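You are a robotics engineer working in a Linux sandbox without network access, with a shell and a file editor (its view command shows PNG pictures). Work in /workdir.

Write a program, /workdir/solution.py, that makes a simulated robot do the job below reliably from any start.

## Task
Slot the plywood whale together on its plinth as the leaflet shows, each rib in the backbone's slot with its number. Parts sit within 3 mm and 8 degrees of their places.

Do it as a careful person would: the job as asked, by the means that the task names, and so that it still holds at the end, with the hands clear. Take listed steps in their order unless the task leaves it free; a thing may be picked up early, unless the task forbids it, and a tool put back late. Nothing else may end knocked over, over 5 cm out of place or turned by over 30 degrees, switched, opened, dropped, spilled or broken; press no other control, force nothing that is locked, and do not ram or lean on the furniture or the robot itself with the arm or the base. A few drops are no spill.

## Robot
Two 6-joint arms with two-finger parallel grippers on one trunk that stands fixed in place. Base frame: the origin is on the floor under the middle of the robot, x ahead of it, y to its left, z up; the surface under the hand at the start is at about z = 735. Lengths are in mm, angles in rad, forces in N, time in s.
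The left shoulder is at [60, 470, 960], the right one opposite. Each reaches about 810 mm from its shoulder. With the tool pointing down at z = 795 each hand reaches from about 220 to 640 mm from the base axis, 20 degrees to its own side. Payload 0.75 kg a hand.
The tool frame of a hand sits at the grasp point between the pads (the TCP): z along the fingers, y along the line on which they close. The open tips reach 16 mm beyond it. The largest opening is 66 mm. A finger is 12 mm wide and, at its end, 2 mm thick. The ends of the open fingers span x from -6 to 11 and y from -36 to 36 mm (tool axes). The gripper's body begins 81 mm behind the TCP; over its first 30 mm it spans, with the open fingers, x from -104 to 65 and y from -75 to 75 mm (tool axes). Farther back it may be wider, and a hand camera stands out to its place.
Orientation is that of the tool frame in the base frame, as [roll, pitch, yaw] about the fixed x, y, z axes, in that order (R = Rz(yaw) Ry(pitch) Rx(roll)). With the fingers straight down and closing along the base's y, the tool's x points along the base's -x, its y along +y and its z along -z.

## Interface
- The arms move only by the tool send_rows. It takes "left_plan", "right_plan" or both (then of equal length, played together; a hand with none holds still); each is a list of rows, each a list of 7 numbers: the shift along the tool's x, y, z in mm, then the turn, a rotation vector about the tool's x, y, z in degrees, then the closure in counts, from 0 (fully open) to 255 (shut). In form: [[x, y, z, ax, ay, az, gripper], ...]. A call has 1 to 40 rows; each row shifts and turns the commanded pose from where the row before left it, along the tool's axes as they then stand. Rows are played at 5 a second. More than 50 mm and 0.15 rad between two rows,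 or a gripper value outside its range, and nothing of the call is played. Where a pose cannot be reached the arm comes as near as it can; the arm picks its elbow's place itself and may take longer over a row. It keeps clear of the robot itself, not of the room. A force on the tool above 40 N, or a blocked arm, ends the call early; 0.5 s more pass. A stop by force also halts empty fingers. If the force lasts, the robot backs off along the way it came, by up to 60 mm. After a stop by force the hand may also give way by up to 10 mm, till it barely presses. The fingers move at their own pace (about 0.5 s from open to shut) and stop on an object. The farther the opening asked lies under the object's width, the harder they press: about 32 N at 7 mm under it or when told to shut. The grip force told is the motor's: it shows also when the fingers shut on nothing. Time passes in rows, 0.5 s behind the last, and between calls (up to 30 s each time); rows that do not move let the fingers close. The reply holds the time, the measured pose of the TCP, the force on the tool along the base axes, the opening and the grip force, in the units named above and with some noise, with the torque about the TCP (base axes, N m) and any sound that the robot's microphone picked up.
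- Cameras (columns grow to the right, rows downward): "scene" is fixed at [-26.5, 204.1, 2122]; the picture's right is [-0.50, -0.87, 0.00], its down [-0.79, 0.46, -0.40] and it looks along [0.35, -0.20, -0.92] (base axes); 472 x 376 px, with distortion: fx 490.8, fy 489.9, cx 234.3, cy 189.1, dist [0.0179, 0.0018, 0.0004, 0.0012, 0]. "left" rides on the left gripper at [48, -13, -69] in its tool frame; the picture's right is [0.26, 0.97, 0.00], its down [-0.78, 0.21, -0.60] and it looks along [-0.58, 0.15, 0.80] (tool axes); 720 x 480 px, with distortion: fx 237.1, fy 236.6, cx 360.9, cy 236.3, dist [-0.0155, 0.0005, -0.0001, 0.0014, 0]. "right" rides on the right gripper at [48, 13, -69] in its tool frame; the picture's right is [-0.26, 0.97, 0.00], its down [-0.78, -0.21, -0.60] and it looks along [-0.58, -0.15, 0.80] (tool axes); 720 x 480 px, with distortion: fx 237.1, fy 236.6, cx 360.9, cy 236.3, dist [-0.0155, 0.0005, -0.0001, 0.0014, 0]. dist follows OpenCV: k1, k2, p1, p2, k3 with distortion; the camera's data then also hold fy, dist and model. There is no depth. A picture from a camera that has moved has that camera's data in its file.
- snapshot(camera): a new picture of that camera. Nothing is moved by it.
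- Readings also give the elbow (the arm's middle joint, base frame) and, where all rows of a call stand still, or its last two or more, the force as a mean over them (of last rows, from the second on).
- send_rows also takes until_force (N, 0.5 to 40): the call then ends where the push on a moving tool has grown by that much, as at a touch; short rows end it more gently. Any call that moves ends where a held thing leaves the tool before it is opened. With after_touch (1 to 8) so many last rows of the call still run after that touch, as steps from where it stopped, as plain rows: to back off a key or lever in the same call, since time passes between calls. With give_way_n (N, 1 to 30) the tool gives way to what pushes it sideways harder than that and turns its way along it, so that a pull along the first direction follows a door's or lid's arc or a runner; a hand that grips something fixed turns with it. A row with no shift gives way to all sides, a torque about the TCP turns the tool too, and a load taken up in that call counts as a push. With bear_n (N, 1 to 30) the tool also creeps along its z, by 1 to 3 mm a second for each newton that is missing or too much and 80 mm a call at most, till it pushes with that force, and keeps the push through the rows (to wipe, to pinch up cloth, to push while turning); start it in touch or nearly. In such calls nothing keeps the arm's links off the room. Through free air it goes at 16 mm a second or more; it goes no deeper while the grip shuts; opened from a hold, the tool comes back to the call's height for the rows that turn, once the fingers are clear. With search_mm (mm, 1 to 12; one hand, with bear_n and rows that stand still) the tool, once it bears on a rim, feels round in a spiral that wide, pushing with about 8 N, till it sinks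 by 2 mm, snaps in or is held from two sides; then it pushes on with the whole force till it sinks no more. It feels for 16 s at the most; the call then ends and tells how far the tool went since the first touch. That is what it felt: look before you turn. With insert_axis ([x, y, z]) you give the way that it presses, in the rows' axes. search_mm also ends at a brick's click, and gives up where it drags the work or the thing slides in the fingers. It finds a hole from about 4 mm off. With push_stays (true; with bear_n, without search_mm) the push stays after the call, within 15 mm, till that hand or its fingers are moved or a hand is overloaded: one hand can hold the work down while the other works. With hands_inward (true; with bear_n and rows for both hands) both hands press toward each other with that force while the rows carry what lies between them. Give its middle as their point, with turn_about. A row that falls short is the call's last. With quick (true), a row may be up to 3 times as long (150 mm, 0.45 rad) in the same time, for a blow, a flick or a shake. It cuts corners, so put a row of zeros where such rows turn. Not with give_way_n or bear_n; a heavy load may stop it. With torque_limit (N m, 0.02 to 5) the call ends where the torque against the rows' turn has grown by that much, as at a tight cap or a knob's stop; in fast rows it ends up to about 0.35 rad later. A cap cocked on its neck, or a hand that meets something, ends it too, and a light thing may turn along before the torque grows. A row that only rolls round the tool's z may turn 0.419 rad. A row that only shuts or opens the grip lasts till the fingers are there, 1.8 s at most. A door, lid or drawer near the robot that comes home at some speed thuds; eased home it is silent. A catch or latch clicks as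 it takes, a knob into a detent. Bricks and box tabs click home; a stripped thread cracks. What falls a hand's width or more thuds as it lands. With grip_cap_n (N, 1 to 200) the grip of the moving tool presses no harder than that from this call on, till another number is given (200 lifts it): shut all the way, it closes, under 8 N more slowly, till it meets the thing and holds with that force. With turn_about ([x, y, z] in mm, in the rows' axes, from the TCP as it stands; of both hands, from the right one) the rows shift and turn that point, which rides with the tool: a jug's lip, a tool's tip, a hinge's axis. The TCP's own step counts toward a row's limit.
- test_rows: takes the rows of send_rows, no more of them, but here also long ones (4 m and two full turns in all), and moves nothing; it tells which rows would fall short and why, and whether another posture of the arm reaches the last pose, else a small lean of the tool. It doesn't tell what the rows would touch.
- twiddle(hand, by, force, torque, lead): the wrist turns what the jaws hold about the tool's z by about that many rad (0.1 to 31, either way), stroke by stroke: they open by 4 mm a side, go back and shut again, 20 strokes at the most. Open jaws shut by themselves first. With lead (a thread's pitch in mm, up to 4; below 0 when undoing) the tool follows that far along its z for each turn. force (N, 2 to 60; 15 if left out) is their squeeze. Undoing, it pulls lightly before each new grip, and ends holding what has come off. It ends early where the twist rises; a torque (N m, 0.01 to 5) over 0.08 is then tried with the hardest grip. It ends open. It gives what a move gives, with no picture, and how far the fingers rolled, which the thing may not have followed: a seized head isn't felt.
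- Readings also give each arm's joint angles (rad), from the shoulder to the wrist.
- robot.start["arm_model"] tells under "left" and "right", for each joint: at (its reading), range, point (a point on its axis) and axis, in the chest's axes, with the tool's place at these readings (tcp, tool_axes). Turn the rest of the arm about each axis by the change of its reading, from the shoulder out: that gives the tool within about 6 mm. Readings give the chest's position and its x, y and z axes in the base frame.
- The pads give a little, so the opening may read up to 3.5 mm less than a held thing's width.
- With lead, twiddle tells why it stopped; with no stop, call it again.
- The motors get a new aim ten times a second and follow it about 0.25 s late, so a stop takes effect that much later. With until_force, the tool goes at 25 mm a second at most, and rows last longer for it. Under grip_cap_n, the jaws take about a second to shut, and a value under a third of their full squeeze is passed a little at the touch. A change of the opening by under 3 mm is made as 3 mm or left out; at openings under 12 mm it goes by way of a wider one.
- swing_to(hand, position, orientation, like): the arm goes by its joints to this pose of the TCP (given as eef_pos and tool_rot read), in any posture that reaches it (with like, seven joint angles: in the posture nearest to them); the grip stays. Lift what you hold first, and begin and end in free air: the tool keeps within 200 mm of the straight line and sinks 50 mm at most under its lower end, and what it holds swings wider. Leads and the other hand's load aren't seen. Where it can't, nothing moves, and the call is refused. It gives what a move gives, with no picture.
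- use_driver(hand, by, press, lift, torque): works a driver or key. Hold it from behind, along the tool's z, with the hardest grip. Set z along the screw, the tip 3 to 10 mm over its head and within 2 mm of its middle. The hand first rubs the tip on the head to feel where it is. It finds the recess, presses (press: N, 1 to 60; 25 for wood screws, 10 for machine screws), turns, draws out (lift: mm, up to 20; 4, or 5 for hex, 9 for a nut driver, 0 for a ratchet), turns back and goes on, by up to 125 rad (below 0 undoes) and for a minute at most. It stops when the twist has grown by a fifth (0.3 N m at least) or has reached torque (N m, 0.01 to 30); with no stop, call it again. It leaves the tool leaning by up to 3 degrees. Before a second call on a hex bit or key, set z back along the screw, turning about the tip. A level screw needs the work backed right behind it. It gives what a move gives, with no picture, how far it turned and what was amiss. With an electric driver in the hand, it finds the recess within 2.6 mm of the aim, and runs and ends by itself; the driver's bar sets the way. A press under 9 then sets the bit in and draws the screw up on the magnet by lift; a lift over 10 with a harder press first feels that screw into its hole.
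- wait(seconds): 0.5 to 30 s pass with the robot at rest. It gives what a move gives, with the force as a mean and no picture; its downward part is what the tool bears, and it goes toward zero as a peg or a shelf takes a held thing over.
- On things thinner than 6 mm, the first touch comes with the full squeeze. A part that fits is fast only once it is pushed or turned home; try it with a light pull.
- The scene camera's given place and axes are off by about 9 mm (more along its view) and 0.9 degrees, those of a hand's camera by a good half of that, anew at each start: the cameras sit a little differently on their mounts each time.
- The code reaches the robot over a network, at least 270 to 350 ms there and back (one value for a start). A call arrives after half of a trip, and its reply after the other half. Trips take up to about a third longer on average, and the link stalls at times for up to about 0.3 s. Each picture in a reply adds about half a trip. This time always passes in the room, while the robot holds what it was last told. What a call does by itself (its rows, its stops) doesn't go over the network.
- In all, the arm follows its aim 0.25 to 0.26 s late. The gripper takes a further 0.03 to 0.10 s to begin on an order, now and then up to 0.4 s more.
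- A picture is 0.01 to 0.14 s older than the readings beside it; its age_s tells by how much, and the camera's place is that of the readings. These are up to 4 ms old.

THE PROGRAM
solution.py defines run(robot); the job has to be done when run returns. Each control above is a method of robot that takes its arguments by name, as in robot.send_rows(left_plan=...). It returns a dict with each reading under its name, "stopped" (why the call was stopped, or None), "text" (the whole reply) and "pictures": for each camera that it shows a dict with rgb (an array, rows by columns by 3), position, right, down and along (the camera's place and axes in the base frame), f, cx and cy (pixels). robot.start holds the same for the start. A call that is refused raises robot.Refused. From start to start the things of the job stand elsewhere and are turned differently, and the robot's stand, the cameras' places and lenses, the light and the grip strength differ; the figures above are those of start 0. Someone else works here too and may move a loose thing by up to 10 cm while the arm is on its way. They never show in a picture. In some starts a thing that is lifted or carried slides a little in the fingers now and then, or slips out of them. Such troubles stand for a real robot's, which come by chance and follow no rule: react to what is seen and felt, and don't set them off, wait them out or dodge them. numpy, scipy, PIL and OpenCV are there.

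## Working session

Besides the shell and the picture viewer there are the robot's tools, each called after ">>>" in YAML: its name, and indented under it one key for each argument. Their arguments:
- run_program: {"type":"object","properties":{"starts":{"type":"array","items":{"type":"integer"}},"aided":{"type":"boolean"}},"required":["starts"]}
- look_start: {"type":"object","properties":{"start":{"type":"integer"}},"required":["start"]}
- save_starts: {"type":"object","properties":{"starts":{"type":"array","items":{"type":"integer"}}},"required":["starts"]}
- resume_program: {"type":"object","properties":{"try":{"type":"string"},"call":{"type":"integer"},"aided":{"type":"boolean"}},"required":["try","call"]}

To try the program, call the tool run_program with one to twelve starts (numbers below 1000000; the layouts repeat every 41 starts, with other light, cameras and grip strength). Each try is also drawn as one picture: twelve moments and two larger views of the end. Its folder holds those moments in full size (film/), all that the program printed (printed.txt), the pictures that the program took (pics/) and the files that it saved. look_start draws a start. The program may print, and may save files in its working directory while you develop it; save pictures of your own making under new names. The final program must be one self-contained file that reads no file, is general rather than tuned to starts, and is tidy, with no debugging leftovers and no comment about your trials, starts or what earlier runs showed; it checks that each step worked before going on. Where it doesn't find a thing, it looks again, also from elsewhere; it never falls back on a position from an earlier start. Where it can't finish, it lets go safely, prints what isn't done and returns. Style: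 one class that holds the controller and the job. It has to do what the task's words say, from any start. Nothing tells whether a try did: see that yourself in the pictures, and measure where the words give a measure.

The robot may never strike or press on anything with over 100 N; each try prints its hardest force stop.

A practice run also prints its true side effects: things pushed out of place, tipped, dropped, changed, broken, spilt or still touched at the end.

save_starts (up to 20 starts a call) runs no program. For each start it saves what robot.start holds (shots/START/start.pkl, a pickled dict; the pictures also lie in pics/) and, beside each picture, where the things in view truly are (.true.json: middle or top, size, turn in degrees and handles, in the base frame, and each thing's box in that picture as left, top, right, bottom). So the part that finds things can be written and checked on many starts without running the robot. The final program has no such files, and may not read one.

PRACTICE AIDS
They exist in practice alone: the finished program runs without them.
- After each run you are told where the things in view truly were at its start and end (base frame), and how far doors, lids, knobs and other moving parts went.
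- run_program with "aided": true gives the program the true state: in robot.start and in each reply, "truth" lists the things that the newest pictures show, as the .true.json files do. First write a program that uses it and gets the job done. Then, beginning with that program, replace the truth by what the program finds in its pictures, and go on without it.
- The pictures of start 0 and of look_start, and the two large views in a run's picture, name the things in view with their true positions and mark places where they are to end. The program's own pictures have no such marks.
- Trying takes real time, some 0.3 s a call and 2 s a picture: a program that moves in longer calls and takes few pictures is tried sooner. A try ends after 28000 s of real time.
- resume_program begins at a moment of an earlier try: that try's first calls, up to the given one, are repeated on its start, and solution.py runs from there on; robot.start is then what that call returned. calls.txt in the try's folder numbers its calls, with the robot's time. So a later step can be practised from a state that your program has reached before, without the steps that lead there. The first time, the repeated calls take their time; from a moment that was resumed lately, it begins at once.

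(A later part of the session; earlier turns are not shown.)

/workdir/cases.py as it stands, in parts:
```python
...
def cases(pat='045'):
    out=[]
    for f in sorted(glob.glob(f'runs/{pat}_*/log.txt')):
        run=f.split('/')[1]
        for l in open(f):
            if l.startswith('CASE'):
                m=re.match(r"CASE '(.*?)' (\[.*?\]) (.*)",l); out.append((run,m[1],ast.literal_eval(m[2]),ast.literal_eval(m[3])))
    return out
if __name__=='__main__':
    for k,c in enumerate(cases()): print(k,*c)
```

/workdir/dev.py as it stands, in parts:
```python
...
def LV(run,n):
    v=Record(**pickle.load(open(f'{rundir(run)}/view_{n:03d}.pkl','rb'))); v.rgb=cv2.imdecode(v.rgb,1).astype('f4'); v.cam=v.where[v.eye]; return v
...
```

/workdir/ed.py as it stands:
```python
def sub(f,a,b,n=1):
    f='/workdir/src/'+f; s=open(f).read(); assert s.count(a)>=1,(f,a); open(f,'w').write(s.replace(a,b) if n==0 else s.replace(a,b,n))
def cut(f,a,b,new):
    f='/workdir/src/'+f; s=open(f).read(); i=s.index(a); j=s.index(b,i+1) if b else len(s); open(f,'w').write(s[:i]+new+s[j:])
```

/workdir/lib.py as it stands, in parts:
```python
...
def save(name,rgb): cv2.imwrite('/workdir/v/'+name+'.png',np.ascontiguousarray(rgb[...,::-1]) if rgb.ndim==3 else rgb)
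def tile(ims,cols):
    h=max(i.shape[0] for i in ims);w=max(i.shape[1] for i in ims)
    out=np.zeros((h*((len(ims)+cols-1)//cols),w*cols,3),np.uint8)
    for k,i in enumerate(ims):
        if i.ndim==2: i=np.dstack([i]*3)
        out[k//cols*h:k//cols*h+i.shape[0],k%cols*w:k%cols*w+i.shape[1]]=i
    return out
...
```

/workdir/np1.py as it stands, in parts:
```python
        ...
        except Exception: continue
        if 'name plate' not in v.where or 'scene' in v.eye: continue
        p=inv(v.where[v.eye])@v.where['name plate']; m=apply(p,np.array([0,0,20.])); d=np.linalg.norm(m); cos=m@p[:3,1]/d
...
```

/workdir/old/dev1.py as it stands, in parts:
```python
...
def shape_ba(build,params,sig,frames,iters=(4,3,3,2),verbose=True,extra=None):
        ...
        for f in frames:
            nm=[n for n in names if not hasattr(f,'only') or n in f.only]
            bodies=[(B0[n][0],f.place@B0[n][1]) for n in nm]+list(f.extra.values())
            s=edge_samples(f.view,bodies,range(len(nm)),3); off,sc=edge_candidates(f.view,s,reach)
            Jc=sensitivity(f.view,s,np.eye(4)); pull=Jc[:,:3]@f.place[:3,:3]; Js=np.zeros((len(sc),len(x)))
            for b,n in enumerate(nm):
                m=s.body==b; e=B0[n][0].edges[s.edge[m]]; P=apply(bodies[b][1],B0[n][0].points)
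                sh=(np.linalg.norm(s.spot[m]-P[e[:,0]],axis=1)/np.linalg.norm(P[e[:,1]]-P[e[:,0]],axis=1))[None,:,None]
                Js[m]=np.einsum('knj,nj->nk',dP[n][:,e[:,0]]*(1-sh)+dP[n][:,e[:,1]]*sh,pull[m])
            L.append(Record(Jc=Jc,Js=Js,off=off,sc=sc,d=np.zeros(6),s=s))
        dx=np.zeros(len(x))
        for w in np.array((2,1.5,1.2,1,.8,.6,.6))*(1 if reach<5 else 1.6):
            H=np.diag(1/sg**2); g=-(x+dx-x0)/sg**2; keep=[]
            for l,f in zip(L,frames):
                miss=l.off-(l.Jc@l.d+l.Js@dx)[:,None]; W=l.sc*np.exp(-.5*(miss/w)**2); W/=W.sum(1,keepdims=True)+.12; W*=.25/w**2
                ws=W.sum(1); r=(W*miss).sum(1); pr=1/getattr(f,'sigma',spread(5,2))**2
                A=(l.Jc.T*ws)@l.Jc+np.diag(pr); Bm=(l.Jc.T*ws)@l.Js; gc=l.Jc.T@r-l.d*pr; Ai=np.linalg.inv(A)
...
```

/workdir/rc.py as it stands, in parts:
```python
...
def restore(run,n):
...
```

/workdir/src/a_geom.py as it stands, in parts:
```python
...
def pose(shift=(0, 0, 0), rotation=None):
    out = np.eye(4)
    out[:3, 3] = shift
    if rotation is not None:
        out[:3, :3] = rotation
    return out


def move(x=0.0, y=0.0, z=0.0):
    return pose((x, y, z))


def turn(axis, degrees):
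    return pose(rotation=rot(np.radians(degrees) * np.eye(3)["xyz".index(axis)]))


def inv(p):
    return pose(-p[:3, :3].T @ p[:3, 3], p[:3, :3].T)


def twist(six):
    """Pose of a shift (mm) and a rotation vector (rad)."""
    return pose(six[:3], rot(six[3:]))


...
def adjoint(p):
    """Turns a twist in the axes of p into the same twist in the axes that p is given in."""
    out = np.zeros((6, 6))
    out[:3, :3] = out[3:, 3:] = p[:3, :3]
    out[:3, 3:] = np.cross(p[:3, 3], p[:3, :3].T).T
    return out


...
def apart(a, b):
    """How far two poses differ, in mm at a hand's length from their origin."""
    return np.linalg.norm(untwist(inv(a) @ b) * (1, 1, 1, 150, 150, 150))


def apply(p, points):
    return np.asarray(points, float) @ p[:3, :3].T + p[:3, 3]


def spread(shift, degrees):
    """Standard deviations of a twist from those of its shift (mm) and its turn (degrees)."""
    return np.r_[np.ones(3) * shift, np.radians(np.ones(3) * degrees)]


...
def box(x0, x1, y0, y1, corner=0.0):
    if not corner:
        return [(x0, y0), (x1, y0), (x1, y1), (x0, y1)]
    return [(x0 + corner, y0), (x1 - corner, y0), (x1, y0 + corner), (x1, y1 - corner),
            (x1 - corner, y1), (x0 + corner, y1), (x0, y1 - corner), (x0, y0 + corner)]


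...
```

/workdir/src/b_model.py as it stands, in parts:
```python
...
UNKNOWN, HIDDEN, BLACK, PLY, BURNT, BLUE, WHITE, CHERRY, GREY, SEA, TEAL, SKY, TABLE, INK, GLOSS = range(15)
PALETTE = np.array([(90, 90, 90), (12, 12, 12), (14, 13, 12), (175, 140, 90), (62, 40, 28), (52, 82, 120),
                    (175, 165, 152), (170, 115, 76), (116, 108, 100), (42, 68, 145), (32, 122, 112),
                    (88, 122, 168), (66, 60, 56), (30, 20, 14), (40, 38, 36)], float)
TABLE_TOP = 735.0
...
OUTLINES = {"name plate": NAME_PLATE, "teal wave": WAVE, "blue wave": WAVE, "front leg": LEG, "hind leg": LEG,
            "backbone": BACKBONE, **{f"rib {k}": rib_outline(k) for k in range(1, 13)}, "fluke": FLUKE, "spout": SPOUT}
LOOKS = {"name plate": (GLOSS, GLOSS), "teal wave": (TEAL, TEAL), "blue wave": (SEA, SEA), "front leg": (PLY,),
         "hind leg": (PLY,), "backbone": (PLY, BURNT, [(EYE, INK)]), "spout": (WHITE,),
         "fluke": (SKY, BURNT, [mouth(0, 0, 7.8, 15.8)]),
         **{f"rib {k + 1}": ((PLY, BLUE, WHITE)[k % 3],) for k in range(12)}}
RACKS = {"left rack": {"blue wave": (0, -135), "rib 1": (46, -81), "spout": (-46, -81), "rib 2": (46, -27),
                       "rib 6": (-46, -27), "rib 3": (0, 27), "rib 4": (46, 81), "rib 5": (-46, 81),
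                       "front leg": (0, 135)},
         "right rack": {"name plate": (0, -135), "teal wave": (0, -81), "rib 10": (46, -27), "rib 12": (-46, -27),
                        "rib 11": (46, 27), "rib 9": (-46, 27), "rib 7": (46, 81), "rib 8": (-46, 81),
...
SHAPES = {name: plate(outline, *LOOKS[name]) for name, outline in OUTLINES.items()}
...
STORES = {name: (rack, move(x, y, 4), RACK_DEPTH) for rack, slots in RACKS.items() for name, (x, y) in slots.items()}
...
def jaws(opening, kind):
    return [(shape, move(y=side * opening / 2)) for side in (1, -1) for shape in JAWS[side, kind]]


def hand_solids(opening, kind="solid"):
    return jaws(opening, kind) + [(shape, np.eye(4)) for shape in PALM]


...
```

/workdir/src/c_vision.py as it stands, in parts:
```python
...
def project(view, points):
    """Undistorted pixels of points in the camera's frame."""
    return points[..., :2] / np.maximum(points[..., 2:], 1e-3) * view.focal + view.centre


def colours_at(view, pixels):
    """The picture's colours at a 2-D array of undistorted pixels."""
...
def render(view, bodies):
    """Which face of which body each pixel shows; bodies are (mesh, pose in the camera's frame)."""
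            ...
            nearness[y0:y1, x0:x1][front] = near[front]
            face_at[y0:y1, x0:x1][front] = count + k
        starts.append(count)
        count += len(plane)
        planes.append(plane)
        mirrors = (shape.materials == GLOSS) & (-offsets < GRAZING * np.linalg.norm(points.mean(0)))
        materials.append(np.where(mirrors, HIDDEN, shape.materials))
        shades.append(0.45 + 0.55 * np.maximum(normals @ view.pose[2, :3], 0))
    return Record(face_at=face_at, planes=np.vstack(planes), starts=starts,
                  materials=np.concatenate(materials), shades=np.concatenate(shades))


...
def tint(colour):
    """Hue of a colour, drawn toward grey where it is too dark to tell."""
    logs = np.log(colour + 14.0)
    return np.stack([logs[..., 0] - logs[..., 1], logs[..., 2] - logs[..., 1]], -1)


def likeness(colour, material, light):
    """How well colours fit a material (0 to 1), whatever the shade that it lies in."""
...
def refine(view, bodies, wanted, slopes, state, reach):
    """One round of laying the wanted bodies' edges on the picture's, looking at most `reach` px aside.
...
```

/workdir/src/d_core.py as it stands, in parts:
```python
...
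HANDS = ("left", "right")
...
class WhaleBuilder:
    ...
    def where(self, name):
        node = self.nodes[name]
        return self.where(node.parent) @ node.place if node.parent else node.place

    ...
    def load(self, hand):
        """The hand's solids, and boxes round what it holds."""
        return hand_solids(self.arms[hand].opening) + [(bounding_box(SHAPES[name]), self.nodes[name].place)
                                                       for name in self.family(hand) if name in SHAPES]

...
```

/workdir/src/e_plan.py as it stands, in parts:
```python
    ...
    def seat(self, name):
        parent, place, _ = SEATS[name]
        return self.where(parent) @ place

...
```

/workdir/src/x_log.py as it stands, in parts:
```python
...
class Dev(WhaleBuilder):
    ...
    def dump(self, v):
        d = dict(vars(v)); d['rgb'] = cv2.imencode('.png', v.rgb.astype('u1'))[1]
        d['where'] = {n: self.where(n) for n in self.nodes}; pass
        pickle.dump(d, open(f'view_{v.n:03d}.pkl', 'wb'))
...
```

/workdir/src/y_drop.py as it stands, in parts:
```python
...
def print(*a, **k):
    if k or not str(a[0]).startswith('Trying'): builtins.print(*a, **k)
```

```bash
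cd /workdir; python - <<'E'
from ed import *
sub('c_vision.py','return Record(face_at=face_at, planes','return Record(face_at=face_at, nearness=nearness, planes')
E
cat > seek.py <<'E'
LETTERING = box(-32.3, 32.3, 17, 29.7)


def evidence(view, eye, bodies, name):
    """Notes in a view how far each pixel speaks for (1) or against (-1) a lost part's face being there.

    For it speaks the part's colour, where that differs from what is known to be there; the black plate has its letters.
    """
    drawn = render(view, [(shape, inv(eye) @ place) for shape, place in bodies])
    shown, material = drawn.materials[drawn.face_at], LOOKS[name][0]
    picture = cv2.GaussianBlur(colours_at(view, np.dstack(np.meshgrid(*map(range, view.size)))), (0, 0), 0.7)
    if material == GLOSS:
        ground = cv2.morphologyEx(picture, cv2.MORPH_OPEN, np.ones((9, 9)))
        strokes = np.clip((picture - ground).min(2) / (25 + 0.4 * ground.mean(2)), 0, 1)
        like = np.clip(cv2.blur(strokes, (5, 5)) * 2.5, 0, 1) * np.exp(-(tint(ground) ** 2).sum(2) / 0.2)
    else:
        usual = [np.median(picture[shown == k], 0) if k in (GREY, CHERRY) and k in shown else colour
                 for k, colour in enumerate(PALETTE)]
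        ground = np.array(usual)[np.where(shown == UNKNOWN, TABLE, shown)]
        brighter = np.maximum(np.log((picture.sum(2) + 20) / (ground.sum(2) + 20)), 0)
        novelty = 1 - np.exp(-((tint(picture) - tint(ground)) ** 2).sum(2) / 0.02 - brighter ** 2 / 0.1)
        like = novelty * likeness(picture, np.full(shown.shape, material), 1.0)
    blind = cv2.dilate(np.isin(shown, (material, HIDDEN)).astype("u1"), np.ones((5, 5)))
    view.votes = np.pad((np.minimum(3 * like - 1, 1) * (1 - blind))[1:-1, 1:-1], 1)
    view.nearness, view.seen_from = drawn.nearness, eye
    return view


def likely_places(views, slabs, name, spot, count=6):
    """The few poses, lying, leaning or standing near a spot, in which a part best covers the views' evidence."""
    rng, middle = np.random.default_rng(0), SHAPES[name].points.mean(0)
    outline = np.array(LETTERING if name == "name plate" else OUTLINES[name], "f4")
    points = rng.uniform(outline.min(0) - 6, outline.max(0) + 6, (1500, 2))
    depth = np.array([cv2.pointPolygonTest(outline, point, True) for point in points])
    face, ring = points[depth > 0.5][:120], points[abs(depth + 3.5) < 2.5][:80]
    points, corners = np.insert(np.vstack([face, ring]), 1, 0, axis=1) - middle, SHAPES[name].points[::2] - middle

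    def placed(turns, centres, local):
        return local @ turns.transpose(0, 2, 1) + centres[:, None]

    def merit(turns, centres):
        solid = placed(turns, centres, corners)
        heights = [solid[..., 2] - TABLE_TOP]
        for shape, place in slabs:
            local = apply(inv(place), solid)
            heights.append((abs(local) - shape.points.max(0)).max(2))
        lift = np.min(heights, (0, 2))
        total = -0.004 * np.minimum(abs(lift), 60) * (1 + 2 * (lift > 0))
        for view in views:
            rays = view.seen_from[:3, 3] - centres
            facing = np.einsum("nj,nj->n", rays, turns[:, :, 1]) / np.linalg.norm(rays, axis=1)
            local = apply(inv(view.seen_from), placed(turns, centres + 3 * np.sign(facing)[:, None] * turns[:, :, 1], points))
            columns, rows = np.moveaxis(np.clip(project(view, local) + 0.5, 0, view.size - 1).astype(int), -1, 0)
            votes = view.votes[rows, columns] * (view.nearness[rows, columns] * (local[..., 2] - 6) < 1)
            total += abs(facing) * (votes[:, :len(face)].mean(1) - np.maximum(votes[:, len(face):], 0).mean(1)) / len(views)
        return total

    draws = []
    for view in views:
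        size = 3000
        turns = Rotation.random(size, rng).as_matrix()
        turns[::2] = Rotation.from_euler("xz", np.c_[rng.choice((-90, 90), size // 2), rng.uniform(0, 360, size // 2)], True).as_matrix()
        pixels = np.argwhere(view.votes > 0.3)[:, ::-1]
        rays = np.c_[(pixels - view.centre) / view.focal, np.ones(len(pixels))] @ view.seen_from[:3, :3].T
        rays, eye = rays / np.minimum(rays[:, 2:], -0.01), view.seen_from[:3, 3]
        rays = rays[np.linalg.norm((eye + rays * (TABLE_TOP + 25 - eye[2]))[:, :2] - spot, axis=1) < 220]
        if not len(rays):
            continue
        offsets = np.einsum("nij,nj->ni", turns, points[rng.integers(len(face), size=size)])
        heights = TABLE_TOP + rng.choice((0, 18), size) - (corners @ turns[:, 2].T).min(0) + offsets[:, 2]
        draws.append((turns, eye + rng.choice(rays, size) * (heights - eye[2])[:, None] - offsets))
    if not draws:
        return []
    turns, centres = map(np.concatenate, zip(*draws))
    merits, radius = np.concatenate([merit(*draw) for draw in draws]), np.linalg.norm(corners, axis=1).max()
    for chains, step in zip(np.geomspace(200, 30, 24).astype(int), np.geomspace(8, 0.7, 24)):
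        best = np.argsort(-merits)[:chains]
        tries = 2000 // chains
        steps = rng.normal(0, step, (chains, tries, 6)) * (rng.random((chains, tries, 6)) < 0.5)
        steps[:, 0], steps = 0, steps.reshape(-1, 6)
        turns = np.repeat(turns[best], tries, 0) @ Rotation.from_rotvec(steps[:, 3:] / (20, radius, radius) * 1.2).as_matrix()
        centres = np.repeat(centres[best], tries, 0) + steps[:, :3]
        merits = merit(turns, centres)
        best = merits.reshape(chains, tries).argmax(1) + tries * np.arange(chains)
        turns, centres, merits = turns[best], centres[best], merits[best]
    places = []
    for k in np.argsort(-merits):
        place = pose(centres[k], turns[k]) @ move(*-middle)
        if all(min(apart(other, place), apart(other, place @ turn("z", 180))) > 30 for _, other in places):
            places.append((merits[k], place))
    return places[:count]
E
cat > sk.py <<'E'
import os,time; from rc import *; from cases import cases
exec(open('seek.py').read())
C=cases(); ims=[]; NV=int(os.environ.get('NV',3))
def setup(k):
    run,name,ns,tr=C[k]; vs=[]
    b,v=restore(run,ns[-1]); b.missing={name}
    for n in ns[:NV]:
        v=LV(run,n); eye=v.where[v.eye]
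        bodies=[(SHAPES[m],p) for m,p in v.where.items() if m in SHAPES and m not in (name,'leaflet')]
        for h in HANDS: bodies+=[(s,v.where[h]@p) for s,p in (jaws(v.opening[h],"mask") if h in v.eye else hand_solids(v.opening[h],'mask'))]
        vs.append(evidence(v,eye,bodies,name))
    return b,vs,name,tr
if __name__=='__main__':
  for k in map(int,sys.argv[1:]) if sys.argv[1:] else range(len(C)):
    t=time.time(); b,vs,name,tr=setup(k); mid=SHAPES[name].points.mean(0); spot=apply(vs[0].where[name],mid)[:2]
    ps=likely_places(vs,[(SHAPES[m],b.where(m)) for m in ('plinth','left rack','right rack')],name,spot)
    print(k,name,[round(m,2) for m,_ in ps],apply(ps[0][1],mid).round() if ps else '',np.degrees(np.arccos(ps[0][1][2,2])).round() if ps else '',[(x[1],x[3]) for x in tr],round(time.time()-t))
    v=vs[min(int(os.environ.get('V',1)),len(vs)-1)]; im=(255*(colours_at(v,np.dstack(np.meshgrid(*map(range,v.size))))/255)**.6).astype('u1')
    if os.environ.get('E'): im=np.dstack([((v.votes+1)*127).astype('u1')]*3)
    c=np.array([360,240])
    for j,(m,p) in list(enumerate(ps[:1]))[::-1]:
        q=inv(v.seen_from)@p; o=np.insert(np.array(OUTLINES[name],float),1,-3*np.sign(q[:3,3]@q[:3,1]),axis=1); px=project(v,apply(q,o)); c=px.mean(0)
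        cv2.polylines(im,[(px*16).astype('i4')],True,(255,0,0) if j==0 else (0,255,0),1,cv2.LINE_AA,4)
    x,y=np.clip(c-(120,90),0,(480,300)).astype(int); im=np.ascontiguousarray(im[y:y+180,x:x+240][::-1,::-1]); cv2.putText(im,f'{k} {name} {ps[0][0] if ps else 0:.2f}',(4,14),0,.45,(0,255,0),1); ims.append(im)
  save('w',tile(ims,min(8,len(ims))))
E
export OMP_NUM_THREADS=1; python sk.py | sed 's/np.float64//g'
```

```text
0 teal wave [(0.08), (0.07), (0.05), (0.05), (0.05), (0.04)] [ 364. -240.  771.] 10.0 [([376.0, -236.0, 754.0], 90)] 4
1 hind leg [(0.58), (0.56), (0.55), (0.54), (0.52)] [ 625. -256.  751.] 85.0 [([627.0, -255.0, 747.0], 102)] 4
2 rib 3 [(0.5), (0.46), (0.45), (0.45), (0.44), (0.44)] [553. 214. 776.] 34.0 [([551.0, 211.0, 783.0], 13)] 4
3 rib 9 [(0.69)] [ 446. -198.  761.] 78.0 [([448.0, -199.0, 763.0], 68)] 4
4 name plate [(0.75), (0.73)] [ 289. -405.  740.] 83.0 [([299.0, -405.0, 738.0], 90)] 3
5 rib 4 [(0.75)] [543. 328. 753.] 91.0 [([541.0, 324.0, 754.0], 90)] 4
6 rib 8 [(0.21), (0.18), (0.16), (0.15), (0.15)] [ 565. -339.  774.] 3.0 [] 4
7 rib 11 [(0.75)] [ 437. -274.  741.] 98.0 [] 4
8 spout [(0.87), (0.36), (0.32), (0.31), (0.29), (0.27)] [406. 445. 754.] 93.0 [] 4
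9 name plate [(0.71)] [ 364. -433.  760.] 125.0 [([345.0, -439.0, 754.0], 90)] 3
10 front leg [(0.44), (0.42), (0.42), (0.4), (0.39), (0.39)] [560. 278. 795.] 24.0 [] 3
11 rib 1 [(0.77)] [311. 354. 753.] 92.0 [([309.0, 350.0, 754.0], 90)] 3
12 rib 3 [(0.43), (0.42), (0.41), (0.41), (0.4), (0.4)] [410. 248. 757.] 86.0 [] 3
13 rib 12 [(0.86), (0.53), (0.53), (0.48), (0.41), (0.37)] [ 425. -365.  754.] 95.0 [([346.0, -439.0, 754.0], 90)] 3
14 name plate [(0.44), (0.44), (0.42), (0.42), (0.41)] [496. -82. 757.] 119.0 [] 3
15 teal wave [(0.43), (0.36), (0.35), (0.33), (0.33), (0.28)] [ 419. -131.  753.] 95.0 [([428.0, -128.0, 758.0], 90)] 3
16 front leg [(0.89)] [454. 224. 741.] 94.0 [([458.0, 224.0, 738.0], 90)] 3
17 hind leg [(0.92)] [ 515. -211.  742.] 95.0 [([520.0, -214.0, 738.0], 90), ([428.0, -128.0, 758.0], 90)] 3
18 backbone [(0.35), (0.25), (0.25), (0.15), (0.13), (0.11)] [605.  -6. 741.] 86.0 [([428.0, -128.0, 758.0], 90)] 5
19 name plate [(0.47), (0.45), (0.41), (0.39), (0.28), (0.26)] [ 331. -163.  748.] 148.0 [([325.0, -168.0, 752.0], 180)] 3
20 teal wave [(0.17), (0.12), (0.11), (0.07), (0.06), (0.06)] [ 347. -332.  767.] 2.0 [([325.0, -168.0, 752.0], 180)] 4
21 blue wave [(0.35), (0.18), (0.17), (0.15), (0.13), (0.13)] [248. 431. 754.] 97.0 [([258.0, 428.0, 754.0], 90)] 3
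22 backbone [(0.58), (0.25), (0.23), (0.23), (0.23), (0.23)] [472. 115. 741.] 87.0 [] 5
23 teal wave [(0.31), (0.25), (0.19), (0.13), (0.12), (0.12)] [ 449. -357.  749.] 94.0 [([454.0, -360.0, 754.0], 90)] 3
24 hind leg [(0.77), (0.75)] [ 626. -167.  741.] 88.0 [([627.0, -167.0, 738.0], 90)] 3
25 teal wave [(0.22), (0.14), (0.13), (0.11), (0.11), (0.1)] [ 367. -397.  774.] 6.0 [] 4
26 rib 2 [(0.24), (0.23), (0.21)] [508. 225. 779.] 174.0 [] 3
27 rib 8 [(0.18), (0.17), (0.15), (0.15), (0.14), (0.14)] [ 459. -301.  776.] 73.0 [([464.0, -299.0, 775.0], 94)] 4
28 rib 10 [(0.87)] [ 367. -456.  754.] 92.0 [([459.0, -292.0, 772.0], 42), ([370.0, -457.0, 754.0], 90)] 4
29 hind leg [(0.72), (0.67)] [ 613. -291.  753.] 92.0 [([611.0, -290.0, 754.0], 90)] 3
30 name plate [(0.42), (0.4), (0.4), (0.4), (0.39), (0.39)] [513. -50. 755.] 99.0 [] 3
31 teal wave [(-0.0), (-0.04), (-0.04), (-0.04), (-0.04), (-0.04)] [ 280. -436.  795.] 105.0 [([391.0, -358.0, 754.0], 90)] 4
32 blue wave [(0.07), (0.06), (0.05), (0.04), (0.03), (0.03)] [405. 267. 782.] 12.0 [] 4
33 front leg [(0.48), (0.46), (0.44), (0.43), (0.41), (0.41)] [761. 517. 739.] 101.0 [([596.0, 350.0, 788.0], 23)] 3
34 name plate [(0.79), (0.75)] [ 294. -376.  740.] 91.0 [([282.0, -376.0, 738.0], 90)] 3
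35 blue wave [(-0.0), (-0.0), (-0.0), (-0.0), (-0.0), (-0.0)] [255. 258. 804.] 94.0 [] 4
36 rib 6 [(0.28), (0.27), (0.26), (0.26), (0.26), (0.25)] [477. 428. 741.] 94.0 [([498.0, 356.0, 784.0], 20)] 3
37 rib 7 [(0.48), (0.45), (0.44), (0.42), (0.41), (0.4)] [ 550. -479.  770.] 63.0 [([553.0, -478.0, 771.0], 54)] 3
38 rib 12 [(0.71), (0.48), (0.45), (0.45), (0.45), (0.44)] [ 450. -230.  742.] 97.0 [] 4
```

View /workdir/v/w.png

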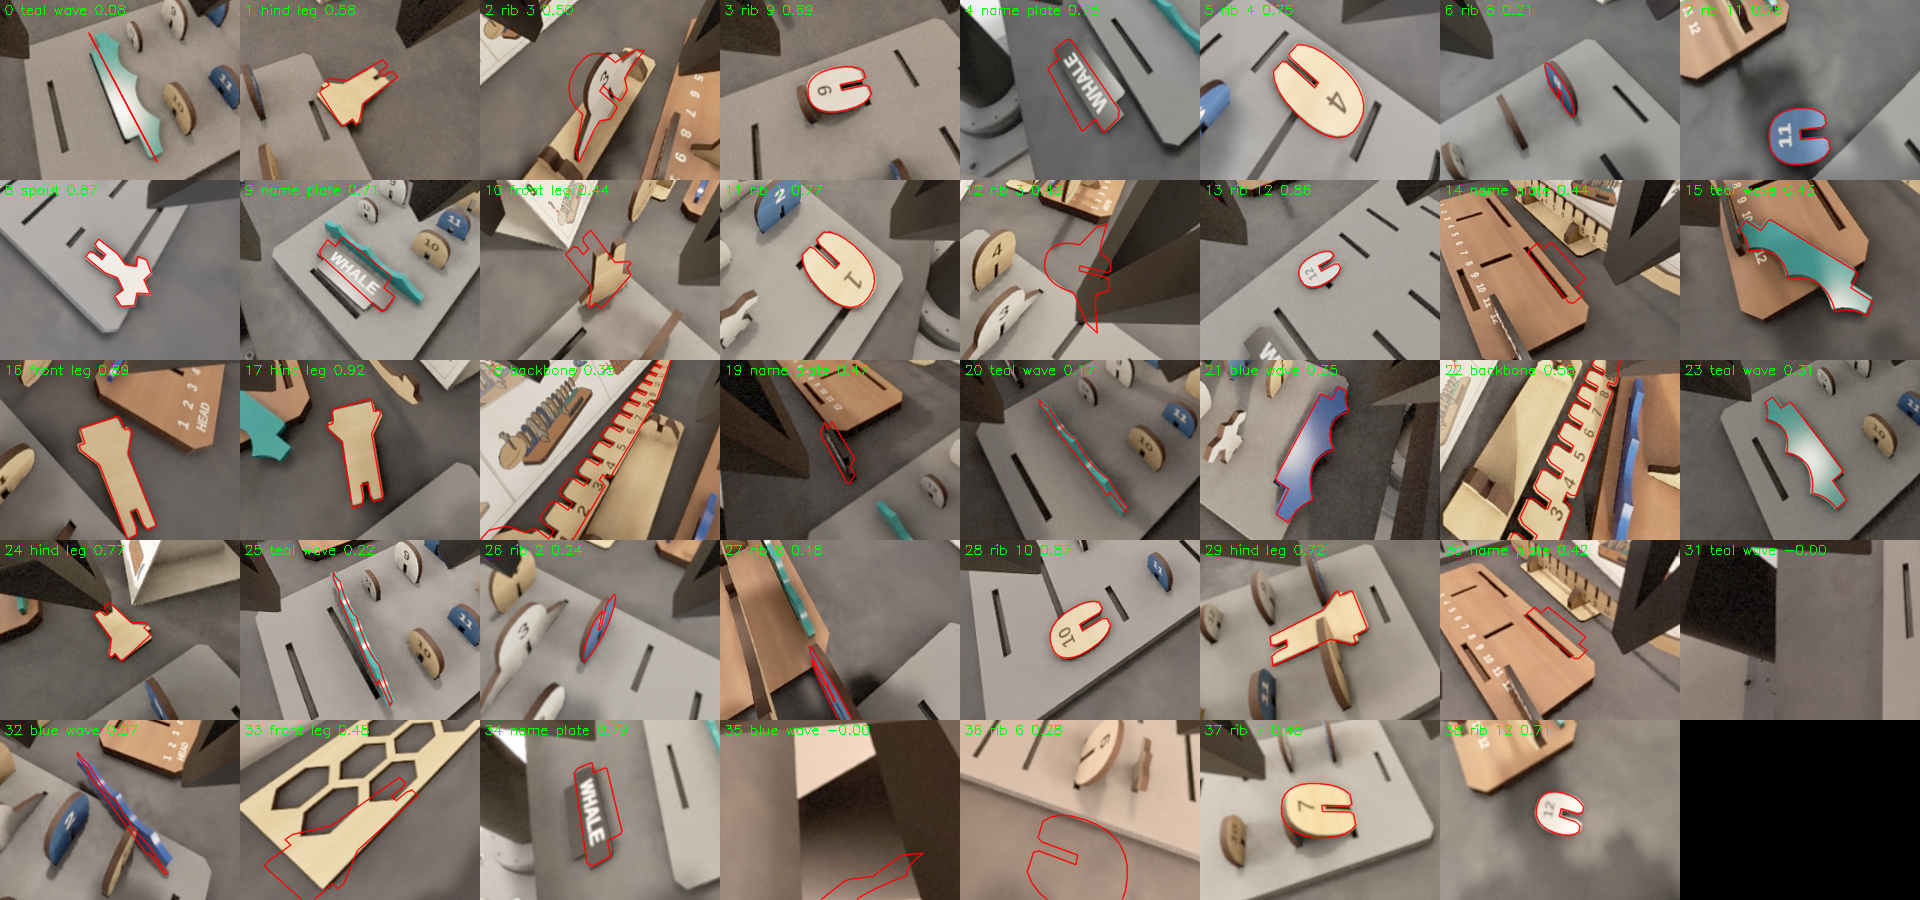

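```bash
cd /workdir; cat > seek.py <<'E'
LETTERING = box(-32.3, 32.3, 17, 29.7)


def votes_for(material, picture, shown):
    """How far each pixel speaks for (1) or against (-1) a material where the known things show another.

    For the black name plate its white letters speak.
    """
    cast = np.median(picture[np.isin(shown, (UNKNOWN, GREY))], 0) / PALETTE[GREY]
    picture, blind = picture * (cast.mean() / cast).astype("f4"), (material, HIDDEN)
    if material == GLOSS:
        ground, blind = cv2.morphologyEx(picture, cv2.MORPH_OPEN, np.ones((9, 9))), (HIDDEN, BURNT, INK)
        strokes = np.clip((picture - ground).min(2) / (25 + 0.4 * ground.mean(2)), 0, 1)
        like = np.clip(cv2.blur(strokes, (5, 5)) * 2.5, 0, 1) * np.exp(-(tint(ground) ** 2).sum(2) / 0.2)
    elif material in (TEAL, SEA, BLUE, SKY):
        hue = tint(PALETTE[material]) / np.linalg.norm(tint(PALETTE[material]))
        along, across = tint(picture) @ hue, tint(picture) @ (hue[::-1] * (1, -1))
        like = np.clip(along / 0.2, 0, 1) * np.exp(-(across / (0.1 + 0.4 * abs(along))) ** 2)
        blind = (TEAL, HIDDEN) if material == TEAL else (SEA, BLUE, SKY, HIDDEN)
    else:
        usual = [np.median(picture[shown == k], 0) if k in (GREY, CHERRY) and k in shown else colour
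                 for k, colour in enumerate(PALETTE)]
        ground = np.array(usual)[np.where(shown == UNKNOWN, TABLE, shown)]
        brighter = np.maximum(np.log((picture.sum(2) + 20) / (ground.sum(2) + 20)), 0)
        novelty = 1 - np.exp(-((tint(picture) - tint(ground)) ** 2).sum(2) / 0.02 - brighter ** 2 / 0.1)
        like = novelty * likeness(picture, np.full(shown.shape, material), 1.0)
    blind = cv2.dilate(np.isin(shown, blind).astype("u1"), np.ones((5, 5)))
    return np.pad((np.minimum(3 * like - 1, 1) * (1 - blind))[1:-1, 1:-1], 1)


def evidence(view, eye, bodies, name):
    view.seen_from, view.bodies = eye, [(shape, inv(eye) @ place) for shape, place in bodies]
    drawn = render(view, view.bodies)
    picture = cv2.GaussianBlur(colours_at(view, np.dstack(np.meshgrid(*map(range, view.size)))), (0, 0), 0.7)
    view.votes, view.nearness = votes_for(LOOKS[name][0], picture, drawn.materials[drawn.face_at]), drawn.nearness
    return view


def likely_places(views, slabs, name, spot, count=6):
    """The few poses, lying, leaning or standing near a spot, in which a part best covers the views' evidence."""
    rng, middle = np.random.default_rng(0), SHAPES[name].points.mean(0)
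    outline = np.array(LETTERING if name == "name plate" else OUTLINES[name], "f4")
    points = rng.uniform(outline.min(0) - 6, outline.max(0) + 6, (1500, 2))
    depth = np.array([cv2.pointPolygonTest(outline, point, True) for point in points])
    face, ring = points[depth > 0.5][:120], points[abs(depth + 3.5) < 2.5][:80]
    points, corners = np.insert(np.vstack([face, ring]), 1, 0, axis=1) - middle, SHAPES[name].points[::2] - middle

    def placed(turns, centres, local):
        return local @ turns.transpose(0, 2, 1) + centres[:, None]

    def merit(turns, centres):
        solid = placed(turns, centres, corners)
        heights = [solid[..., 2] - TABLE_TOP]
        for shape, place in slabs:
            local = apply(inv(place), solid)
            heights.append((abs(local) - shape.points.max(0)).max(2))
        lift = np.min(heights, (0, 2))
        total, weight = 0, 0.2 * len(views)
        for view in views:
            rays = view.seen_from[:3, 3] - centres
            facing = np.einsum("nj,nj->n", rays, turns[:, :, 1]) / np.linalg.norm(rays, axis=1)
            local = apply(inv(view.seen_from), placed(turns, centres + 3 * np.sign(facing)[:, None] * turns[:, :, 1], points))
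            columns, rows = np.moveaxis(np.clip(project(view, local) + 0.5, 0, view.size - 1).astype(int), -1, 0)
            votes = view.votes[rows, columns] * (view.nearness[rows, columns] * (local[..., 2] - 6) < 1)
            total += abs(facing) * (votes[:, :len(face)].mean(1) - np.maximum(votes[:, len(face):], 0).mean(1))
            weight += abs(facing)
        return total / weight - 0.004 * np.minimum(abs(lift), 60) * (1 + 2 * (lift > 0))

    draws = []
    for view in views:
        size = 3000
        turns = Rotation.random(size, rng).as_matrix()
        turns[::3] = Rotation.from_euler("xz", np.c_[rng.choice((-90, 90), size // 3), rng.uniform(0, 360, size // 3)], True).as_matrix()
        turns[1::3] = Rotation.from_euler("yxz", np.c_[rng.normal(0, 15, (size // 3, 2)), rng.uniform(0, 360, size // 3)], True).as_matrix()
        pixels = np.argwhere(view.votes > 0.3)[:, ::-1]
        rays = np.c_[(pixels - view.centre) / view.focal, np.ones(len(pixels))] @ view.seen_from[:3, :3].T
        rays, eye = rays / np.minimum(rays[:, 2:], -0.01), view.seen_from[:3, 3]
        rays = rays[np.linalg.norm((eye + rays * (TABLE_TOP + 25 - eye[2]))[:, :2] - spot, axis=1) < 200]
        if not len(rays):
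            continue
        offsets = np.einsum("nij,nj->ni", turns, points[rng.integers(len(face), size=size)])
        heights = TABLE_TOP + rng.choice((0, 18), size) - (corners @ turns[:, 2].T).min(0) + offsets[:, 2]
        draws.append((turns, eye + rng.choice(rays, size) * (heights - eye[2])[:, None] - offsets))
    if not draws:
        return []
    turns, centres = map(np.concatenate, zip(*draws))
    merits, radius = np.concatenate([merit(*draw) for draw in draws]), np.linalg.norm(corners, axis=1).max()
    for chains, step in zip(np.geomspace(200, 30, 24).astype(int), np.geomspace(8, 0.7, 24)):
        best = np.argsort(-merits)[:chains]
        tries = 2000 // chains
        steps = rng.normal(0, step, (chains, tries, 6)) * (rng.random((chains, tries, 6)) < 0.5)
        steps[:, 0] = 0
        steps = steps.reshape(-1, 6)
        turns = np.repeat(turns[best], tries, 0) @ Rotation.from_rotvec(steps[:, 3:] / (20, radius, radius) * 1.2).as_matrix()
        centres = np.repeat(centres[best], tries, 0) + steps[:, :3]
        merits = merit(turns, centres)
        best = merits.reshape(chains, tries).argmax(1) + tries * np.arange(chains)
        turns, centres, merits = turns[best], centres[best], merits[best]
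    places = []
    for k in np.argsort(-merits):
        place = pose(centres[k], turns[k]) @ move(*-middle)
        if all(min(apart(other, place), apart(other, place @ turn("z", 180))) > 30 for _, other in places):
            places.append((merits[k], place))
    return places[:count]


def fit_part(views, name, place, sigma):
    """Lays a part's edges on those in several views, all else being known; gives its pose and which edges were met."""
    root = adjoint(move(*SHAPES[name].points.mean(0))) * sigma
    for reaches in ((12, 6, 3), (3,)):
        hits = []
        for view in views:
            state = np.zeros(6)
            for reach in reaches:
                samples = refine(view, [(SHAPES[name], inv(view.seen_from) @ place), *view.bodies], [0], [root], state, reach)
                place, state = place @ twist(root @ (samples.state - state)), samples.state
            root = root @ np.linalg.cholesky(np.linalg.inv(samples.info))
            hits.append(samples.hit[samples.telling])
    return place, hits
E
cat > sk.py <<'E'
import os,time; from rc import *; from cases import cases
exec(open('seek.py').read())
C=cases(os.environ.get('RUN','045')); ims=[]; NV=int(os.environ.get('NV',3))
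def setup(k):
    run,name,ns,tr=C[k]; vs=[]
    b,v=restore(run,ns[-1]); b.missing={name}
    for n in ns[:NV]:
        v=LV(run,n); eye=v.where[v.eye]
        bodies=[(SHAPES[m],p) for m,p in v.where.items() if m in SHAPES and m not in (name,'leaflet')]
        for h in HANDS: bodies+=[(s,v.where[h]@p) for s,p in (jaws(v.opening[h],"mask") if h in v.eye else hand_solids(v.opening[h],'mask'))]
        vs.append(evidence(v,eye,bodies,name))
    return b,vs,name,tr
def crop(v,name,p,label):
    im=(255*(colours_at(v,np.dstack(np.meshgrid(*map(range,v.size))))/255)**.6).astype('u1')
    if os.environ.get('E'): im=np.dstack([((v.votes+1)*127).astype('u1')]*3)
    q=inv(v.seen_from)@p; o=np.insert(np.array(OUTLINES[name],float),1,-3*np.sign(q[:3,3]@q[:3,1]),axis=1); px=project(v,apply(q,o)); c=px.mean(0)
    cv2.polylines(im,[(px*16).astype('i4')],True,(255,0,0),1,cv2.LINE_AA,4)
    x,y=np.clip(c-(120,90),0,(480,300)).astype(int); im=np.ascontiguousarray(im[y:y+180,x:x+240][::-1,::-1]); cv2.putText(im,label,(4,14),0,.45,(0,255,0),1); return im
if __name__=='__main__':
  for k in map(int,sys.argv[2:]) if sys.argv[2:] else range(int(sys.argv[1]),len(C),2):
    t=time.time(); b,vs,name,tr=setup(k); mid=SHAPES[name].points.mean(0); spot=apply(vs[0].where[name],mid)[:2]
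    ps=likely_places(vs,[(SHAPES[m],b.where(m)) for m in ('plinth','left rack','right rack')],name,spot); t1=time.time()-t
    G=[(f'{m:.2f}',p,spread(3,(8,3,4))) for m,p in ps]+[('store',b.where(STORES[name][0])@STORES[name][1],spread(1.5,2)),('seat',b.seat(name),spread((1,1,3),2)),('last',vs[0].where[name],spread(6,8)),('last18',move(z=18)@vs[0].where[name],spread(6,8))]
    R=[]
    for l,p,s in G:
        p,h=fit_part(vs,name,p,s); a=np.concatenate(h); R.append((a.sum()-.55*len(a),l,p,' '.join(f'{x.sum()}/{len(x)}' for x in h)))
    R.sort(key=lambda r:-r[0]); p=R[0][2]
    print(k,name,'|',*[f'{r[1]} {r[0]:.0f} {r[3] if j==0 else ""} |' for j,r in enumerate(R[:3])],apply(p,mid).round(),np.degrees(np.arccos(p[2,2])).round(),[(x[1],x[3]) for x in tr][-1:],round(t1),round(time.time()-t))
    pickle.dump((p,R[0][1],[crop(v,name,p,f'{k} {name} {R[0][1]} {R[0][0]:.0f}') for v in vs]),open(f'/tmp/sk{k}.pkl','wb'))
E
cat > skv.py <<'E'
from dev import *
V=[int(c) for c in sys.argv[1]]; ks=sys.argv[2:] or range(39)
save('w',tile([(pickle.load(open(f'/tmp/sk{k}.pkl','rb'))[2]*3)[v] for k in ks for v in V],6 if len(V)==3 else 8))
E
export OMP_NUM_THREADS=1; (python sk.py 0 >/tmp/a0 & python sk.py 1 >/tmp/a1; wait); sort -n /tmp/a0 /tmp/a1; python skv.py 2
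```

```text
0 teal wave | 0.68 32 69/79 34/84 62/79 | seat -7  | last -73  | [ 373. -236.  757.] 71.0 [([376.0, -236.0, 754.0], 90)] 4 5
1 hind leg | 0.63 80 68/68 52/54 61/62 | seat 0  | last -66  | [ 620. -255.  748.] 101.0 [([627.0, -255.0, 747.0], 102)] 4 5
2 rib 3 | 0.48 150 115/115 125/125 99/104 | 0.63 144  | last18 144  | [546. 212. 780.] 14.0 [([551.0, 211.0, 783.0], 13)] 3 6
3 rib 9 | 0.72 71 56/57 48/49 58/59 | seat 0  | last -45  | [ 444. -199.  763.] 68.0 [([448.0, -199.0, 763.0], 68)] 3 4
4 name plate | last 41 38/46 41/50 43/52 | 0.65 12  | seat -21  | [ 352. -398.  735.] 2.0 [([299.0, -405.0, 738.0], 90)] 3 5
5 rib 4 | 0.73 119 93/93 58/60 117/118 | seat 0  | last -91  | [543. 328. 754.] 90.0 [([541.0, 324.0, 754.0], 90)] 3 4
6 rib 8 | store 67 59/63 52/52 51/57 | 0.48 67  | last 66  | [ 565. -339.  772.] 0.0 [] 3 4
7 rib 11 | 0.62 58 29/30 52/52 50/51 | 0.65 53  | last -30  | [ 437. -273.  738.] 91.0 [] 3 5
8 spout | 0.79 89 62/63 49/52 97/101 | seat -3  | 0.55 -25  | [405. 446. 754.] 90.0 [] 3 6
9 name plate | last 30 30/37 36/47 32/40 | store -17  | seat -20  | [ 328. -442.  733.] 3.0 [([345.0, -439.0, 754.0], 90)] 3 5
10 front leg | last18 127 110/112 106/107 71/72 | 0.60 126  | last 125  | [551. 278. 792.] 0.0 [] 3 4
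11 rib 1 | 0.34 89 61/61 56/61 90/92 | seat -0  | last -66  | [310. 354. 754.] 90.0 [([309.0, 350.0, 754.0], 90)] 3 5
12 rib 3 | last 136 111/111 114/114 82/86 | store 134  | last18 133  | [456. 365. 777.] 0.0 [] 3 5
13 rib 12 | 0.73 44 37/39 27/28 40/42 | 0.61 32  | 0.44 13  | [ 425. -366.  755.] 90.0 [([346.0, -439.0, 754.0], 90)] 3 6
14 name plate | last 67 65/69 31/31 63/67 | last18 66  | store 1  | [ 396. -144.  771.] 1.0 [] 3 4
15 teal wave | 0.74 47 61/88 48/84 82/90 | store 4  | last -53  | [ 418. -129.  759.] 89.0 [([428.0, -128.0, 758.0], 90)] 3 4
16 front leg | 0.77 65 50/52 55/59 51/55 | last18 -84  | seat -85  | [455. 224. 738.] 90.0 [([458.0, 224.0, 738.0], 90)] 3 4
17 hind leg | 0.81 84 47/51 67/67 86/92 | seat -41  | store -72  | [ 516. -210.  738.] 90.0 [([428.0, -128.0, 758.0], 90)] 3 4
18 backbone | 0.05 -26 30/64 9/25 52/123 | 0.08 -31  | 0.08 -55  | [451. 102. 744.] 88.0 [([428.0, -128.0, 758.0], 90)] 4 7
19 name plate | 0.61 18 44/57 14/24 32/49 | 0.55 -4  | 0.54 -4  | [ 326. -165.  749.] 172.0 [([325.0, -168.0, 752.0], 180)] 3 5
20 teal wave | 0.52 59 56/56 44/56 49/51 | last18 59  | store 58  | [ 344. -332.  762.] 3.0 [([325.0, -168.0, 752.0], 180)] 3 5
21 blue wave | 0.73 59 64/78 55/86 79/89 | seat -12  | store -43  | [249. 431. 754.] 90.0 [([258.0, 428.0, 754.0], 90)] 3 5
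22 backbone | 0.22 104 178/277 132/160 207/314 | 0.11 52  | 0.06 -78  | [471.  92. 738.] 90.0 [] 5 8
23 teal wave | 0.65 15 54/67 13/64 64/80 | 0.58 -3  | 0.48 -7  | [ 449. -357.  749.] 104.0 [([454.0, -360.0, 754.0], 90)] 3 6
24 hind leg | 0.74 79 53/62 52/54 86/87 | seat -1  | store -104  | [ 626. -167.  738.] 89.0 [([627.0, -167.0, 738.0], 90)] 4 5
25 teal wave | last 40 81/90 33/76 65/86 | 0.63 39  | last18 38  | [ 364. -397.  775.] 0.0 [] 4 5
26 rib 2 | store 73 64/65 53/57 56/60 | last 72  | last18 72  | [508. 225. 776.] 0.0 [] 3 5
27 rib 8 | 0.33 47 43/49 47/51 37/46 | 0.34 33  | 0.31 32  | [ 459. -300.  775.] 95.0 [([464.0, -299.0, 775.0], 94)] 4 7
28 rib 10 | 0.48 68 55/55 41/43 61/63 | seat -1  | last -24  | [ 366. -457.  754.] 90.0 [([370.0, -457.0, 754.0], 90)] 4 5
29 hind leg | 0.64 103 72/74 83/91 87/88 | seat 0  | last -76  | [ 614. -292.  754.] 90.0 [([611.0, -290.0, 754.0], 90)] 4 5
30 name plate | last18 65 66/70 27/32 66/68 | last 63  | 0.50 -19  | [ 421. -138.  771.] 0.0 [] 3 6
31 teal wave | 0.54 13 32/41 2/12 29/38 | 0.67 -3  | 0.69 -7  | [ 397. -355.  742.] 150.0 [([391.0, -358.0, 754.0], 90)] 4 7
32 blue wave | 0.36 52 76/79 49/63 37/58 | last 52  | last18 51  | [408. 262. 775.] 0.0 [] 4 6
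33 front leg | seat -8 0/0 0/0 1/16 | 0.40 -9  | 0.41 -18  | [428. 113. 786.] 0.0 [([596.0, 350.0, 788.0], 23)] 4 6
34 name plate | last 0 0/0 0/0 0/0 | 0.69 -1  | seat -16  | [ 377. -392.  732.] 5.0 [([282.0, -376.0, 738.0], 90)] 3 6
35 blue wave | 0.35 46 76/79 63/82 39/79 | last18 42  | last -17  | [409. 220. 775.] 0.0 [] 4 7
36 rib 6 | seat -1 0/0 0/2 0/0 | last -80  | last18 -81  | [441.  10. 826.] 0.0 [([498.0, 356.0, 784.0], 20)] 4 7
37 rib 7 | 0.59 86 81/87 63/71 71/76 | seat 0  | last -64  | [ 552. -479.  771.] 54.0 [([553.0, -478.0, 771.0], 54)] 4 5
38 rib 12 | 0.65 46 33/34 35/35 41/45 | 0.56 44  | 0.47 13  | [ 450. -230.  739.] 91.0 [] 4 7
```

```bash
cd /workdir; export OMP_NUM_THREADS=1; cat > ske.py <<'E'
from sk import *
ims=[]
for k in map(int,sys.argv[1:]):
    b,vs,name,tr=setup(k); c=np.array(tr[-1][1]) if tr and name!='backbone' else apply(vs[0].where[name],SHAPES[name].points.mean(0))
    for v in vs:
        im=(255*(colours_at(v,np.dstack(np.meshgrid(*map(range,v.size))))/255)**.6).astype('u1'); e=np.dstack([((v.votes+1)*127).astype('u1')]*3)
        px=project(v,apply(inv(v.seen_from),c)); x,y=np.clip(px-(150,100),0,(420,280)).astype(int)
        ims+=[i[y:y+200,x:x+300][::-1,::-1] for i in (im,e)]
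save('w',tile(ims,6))
E
python ske.py 0 31 18 33 36 34 9
```

```text
(no output)
```

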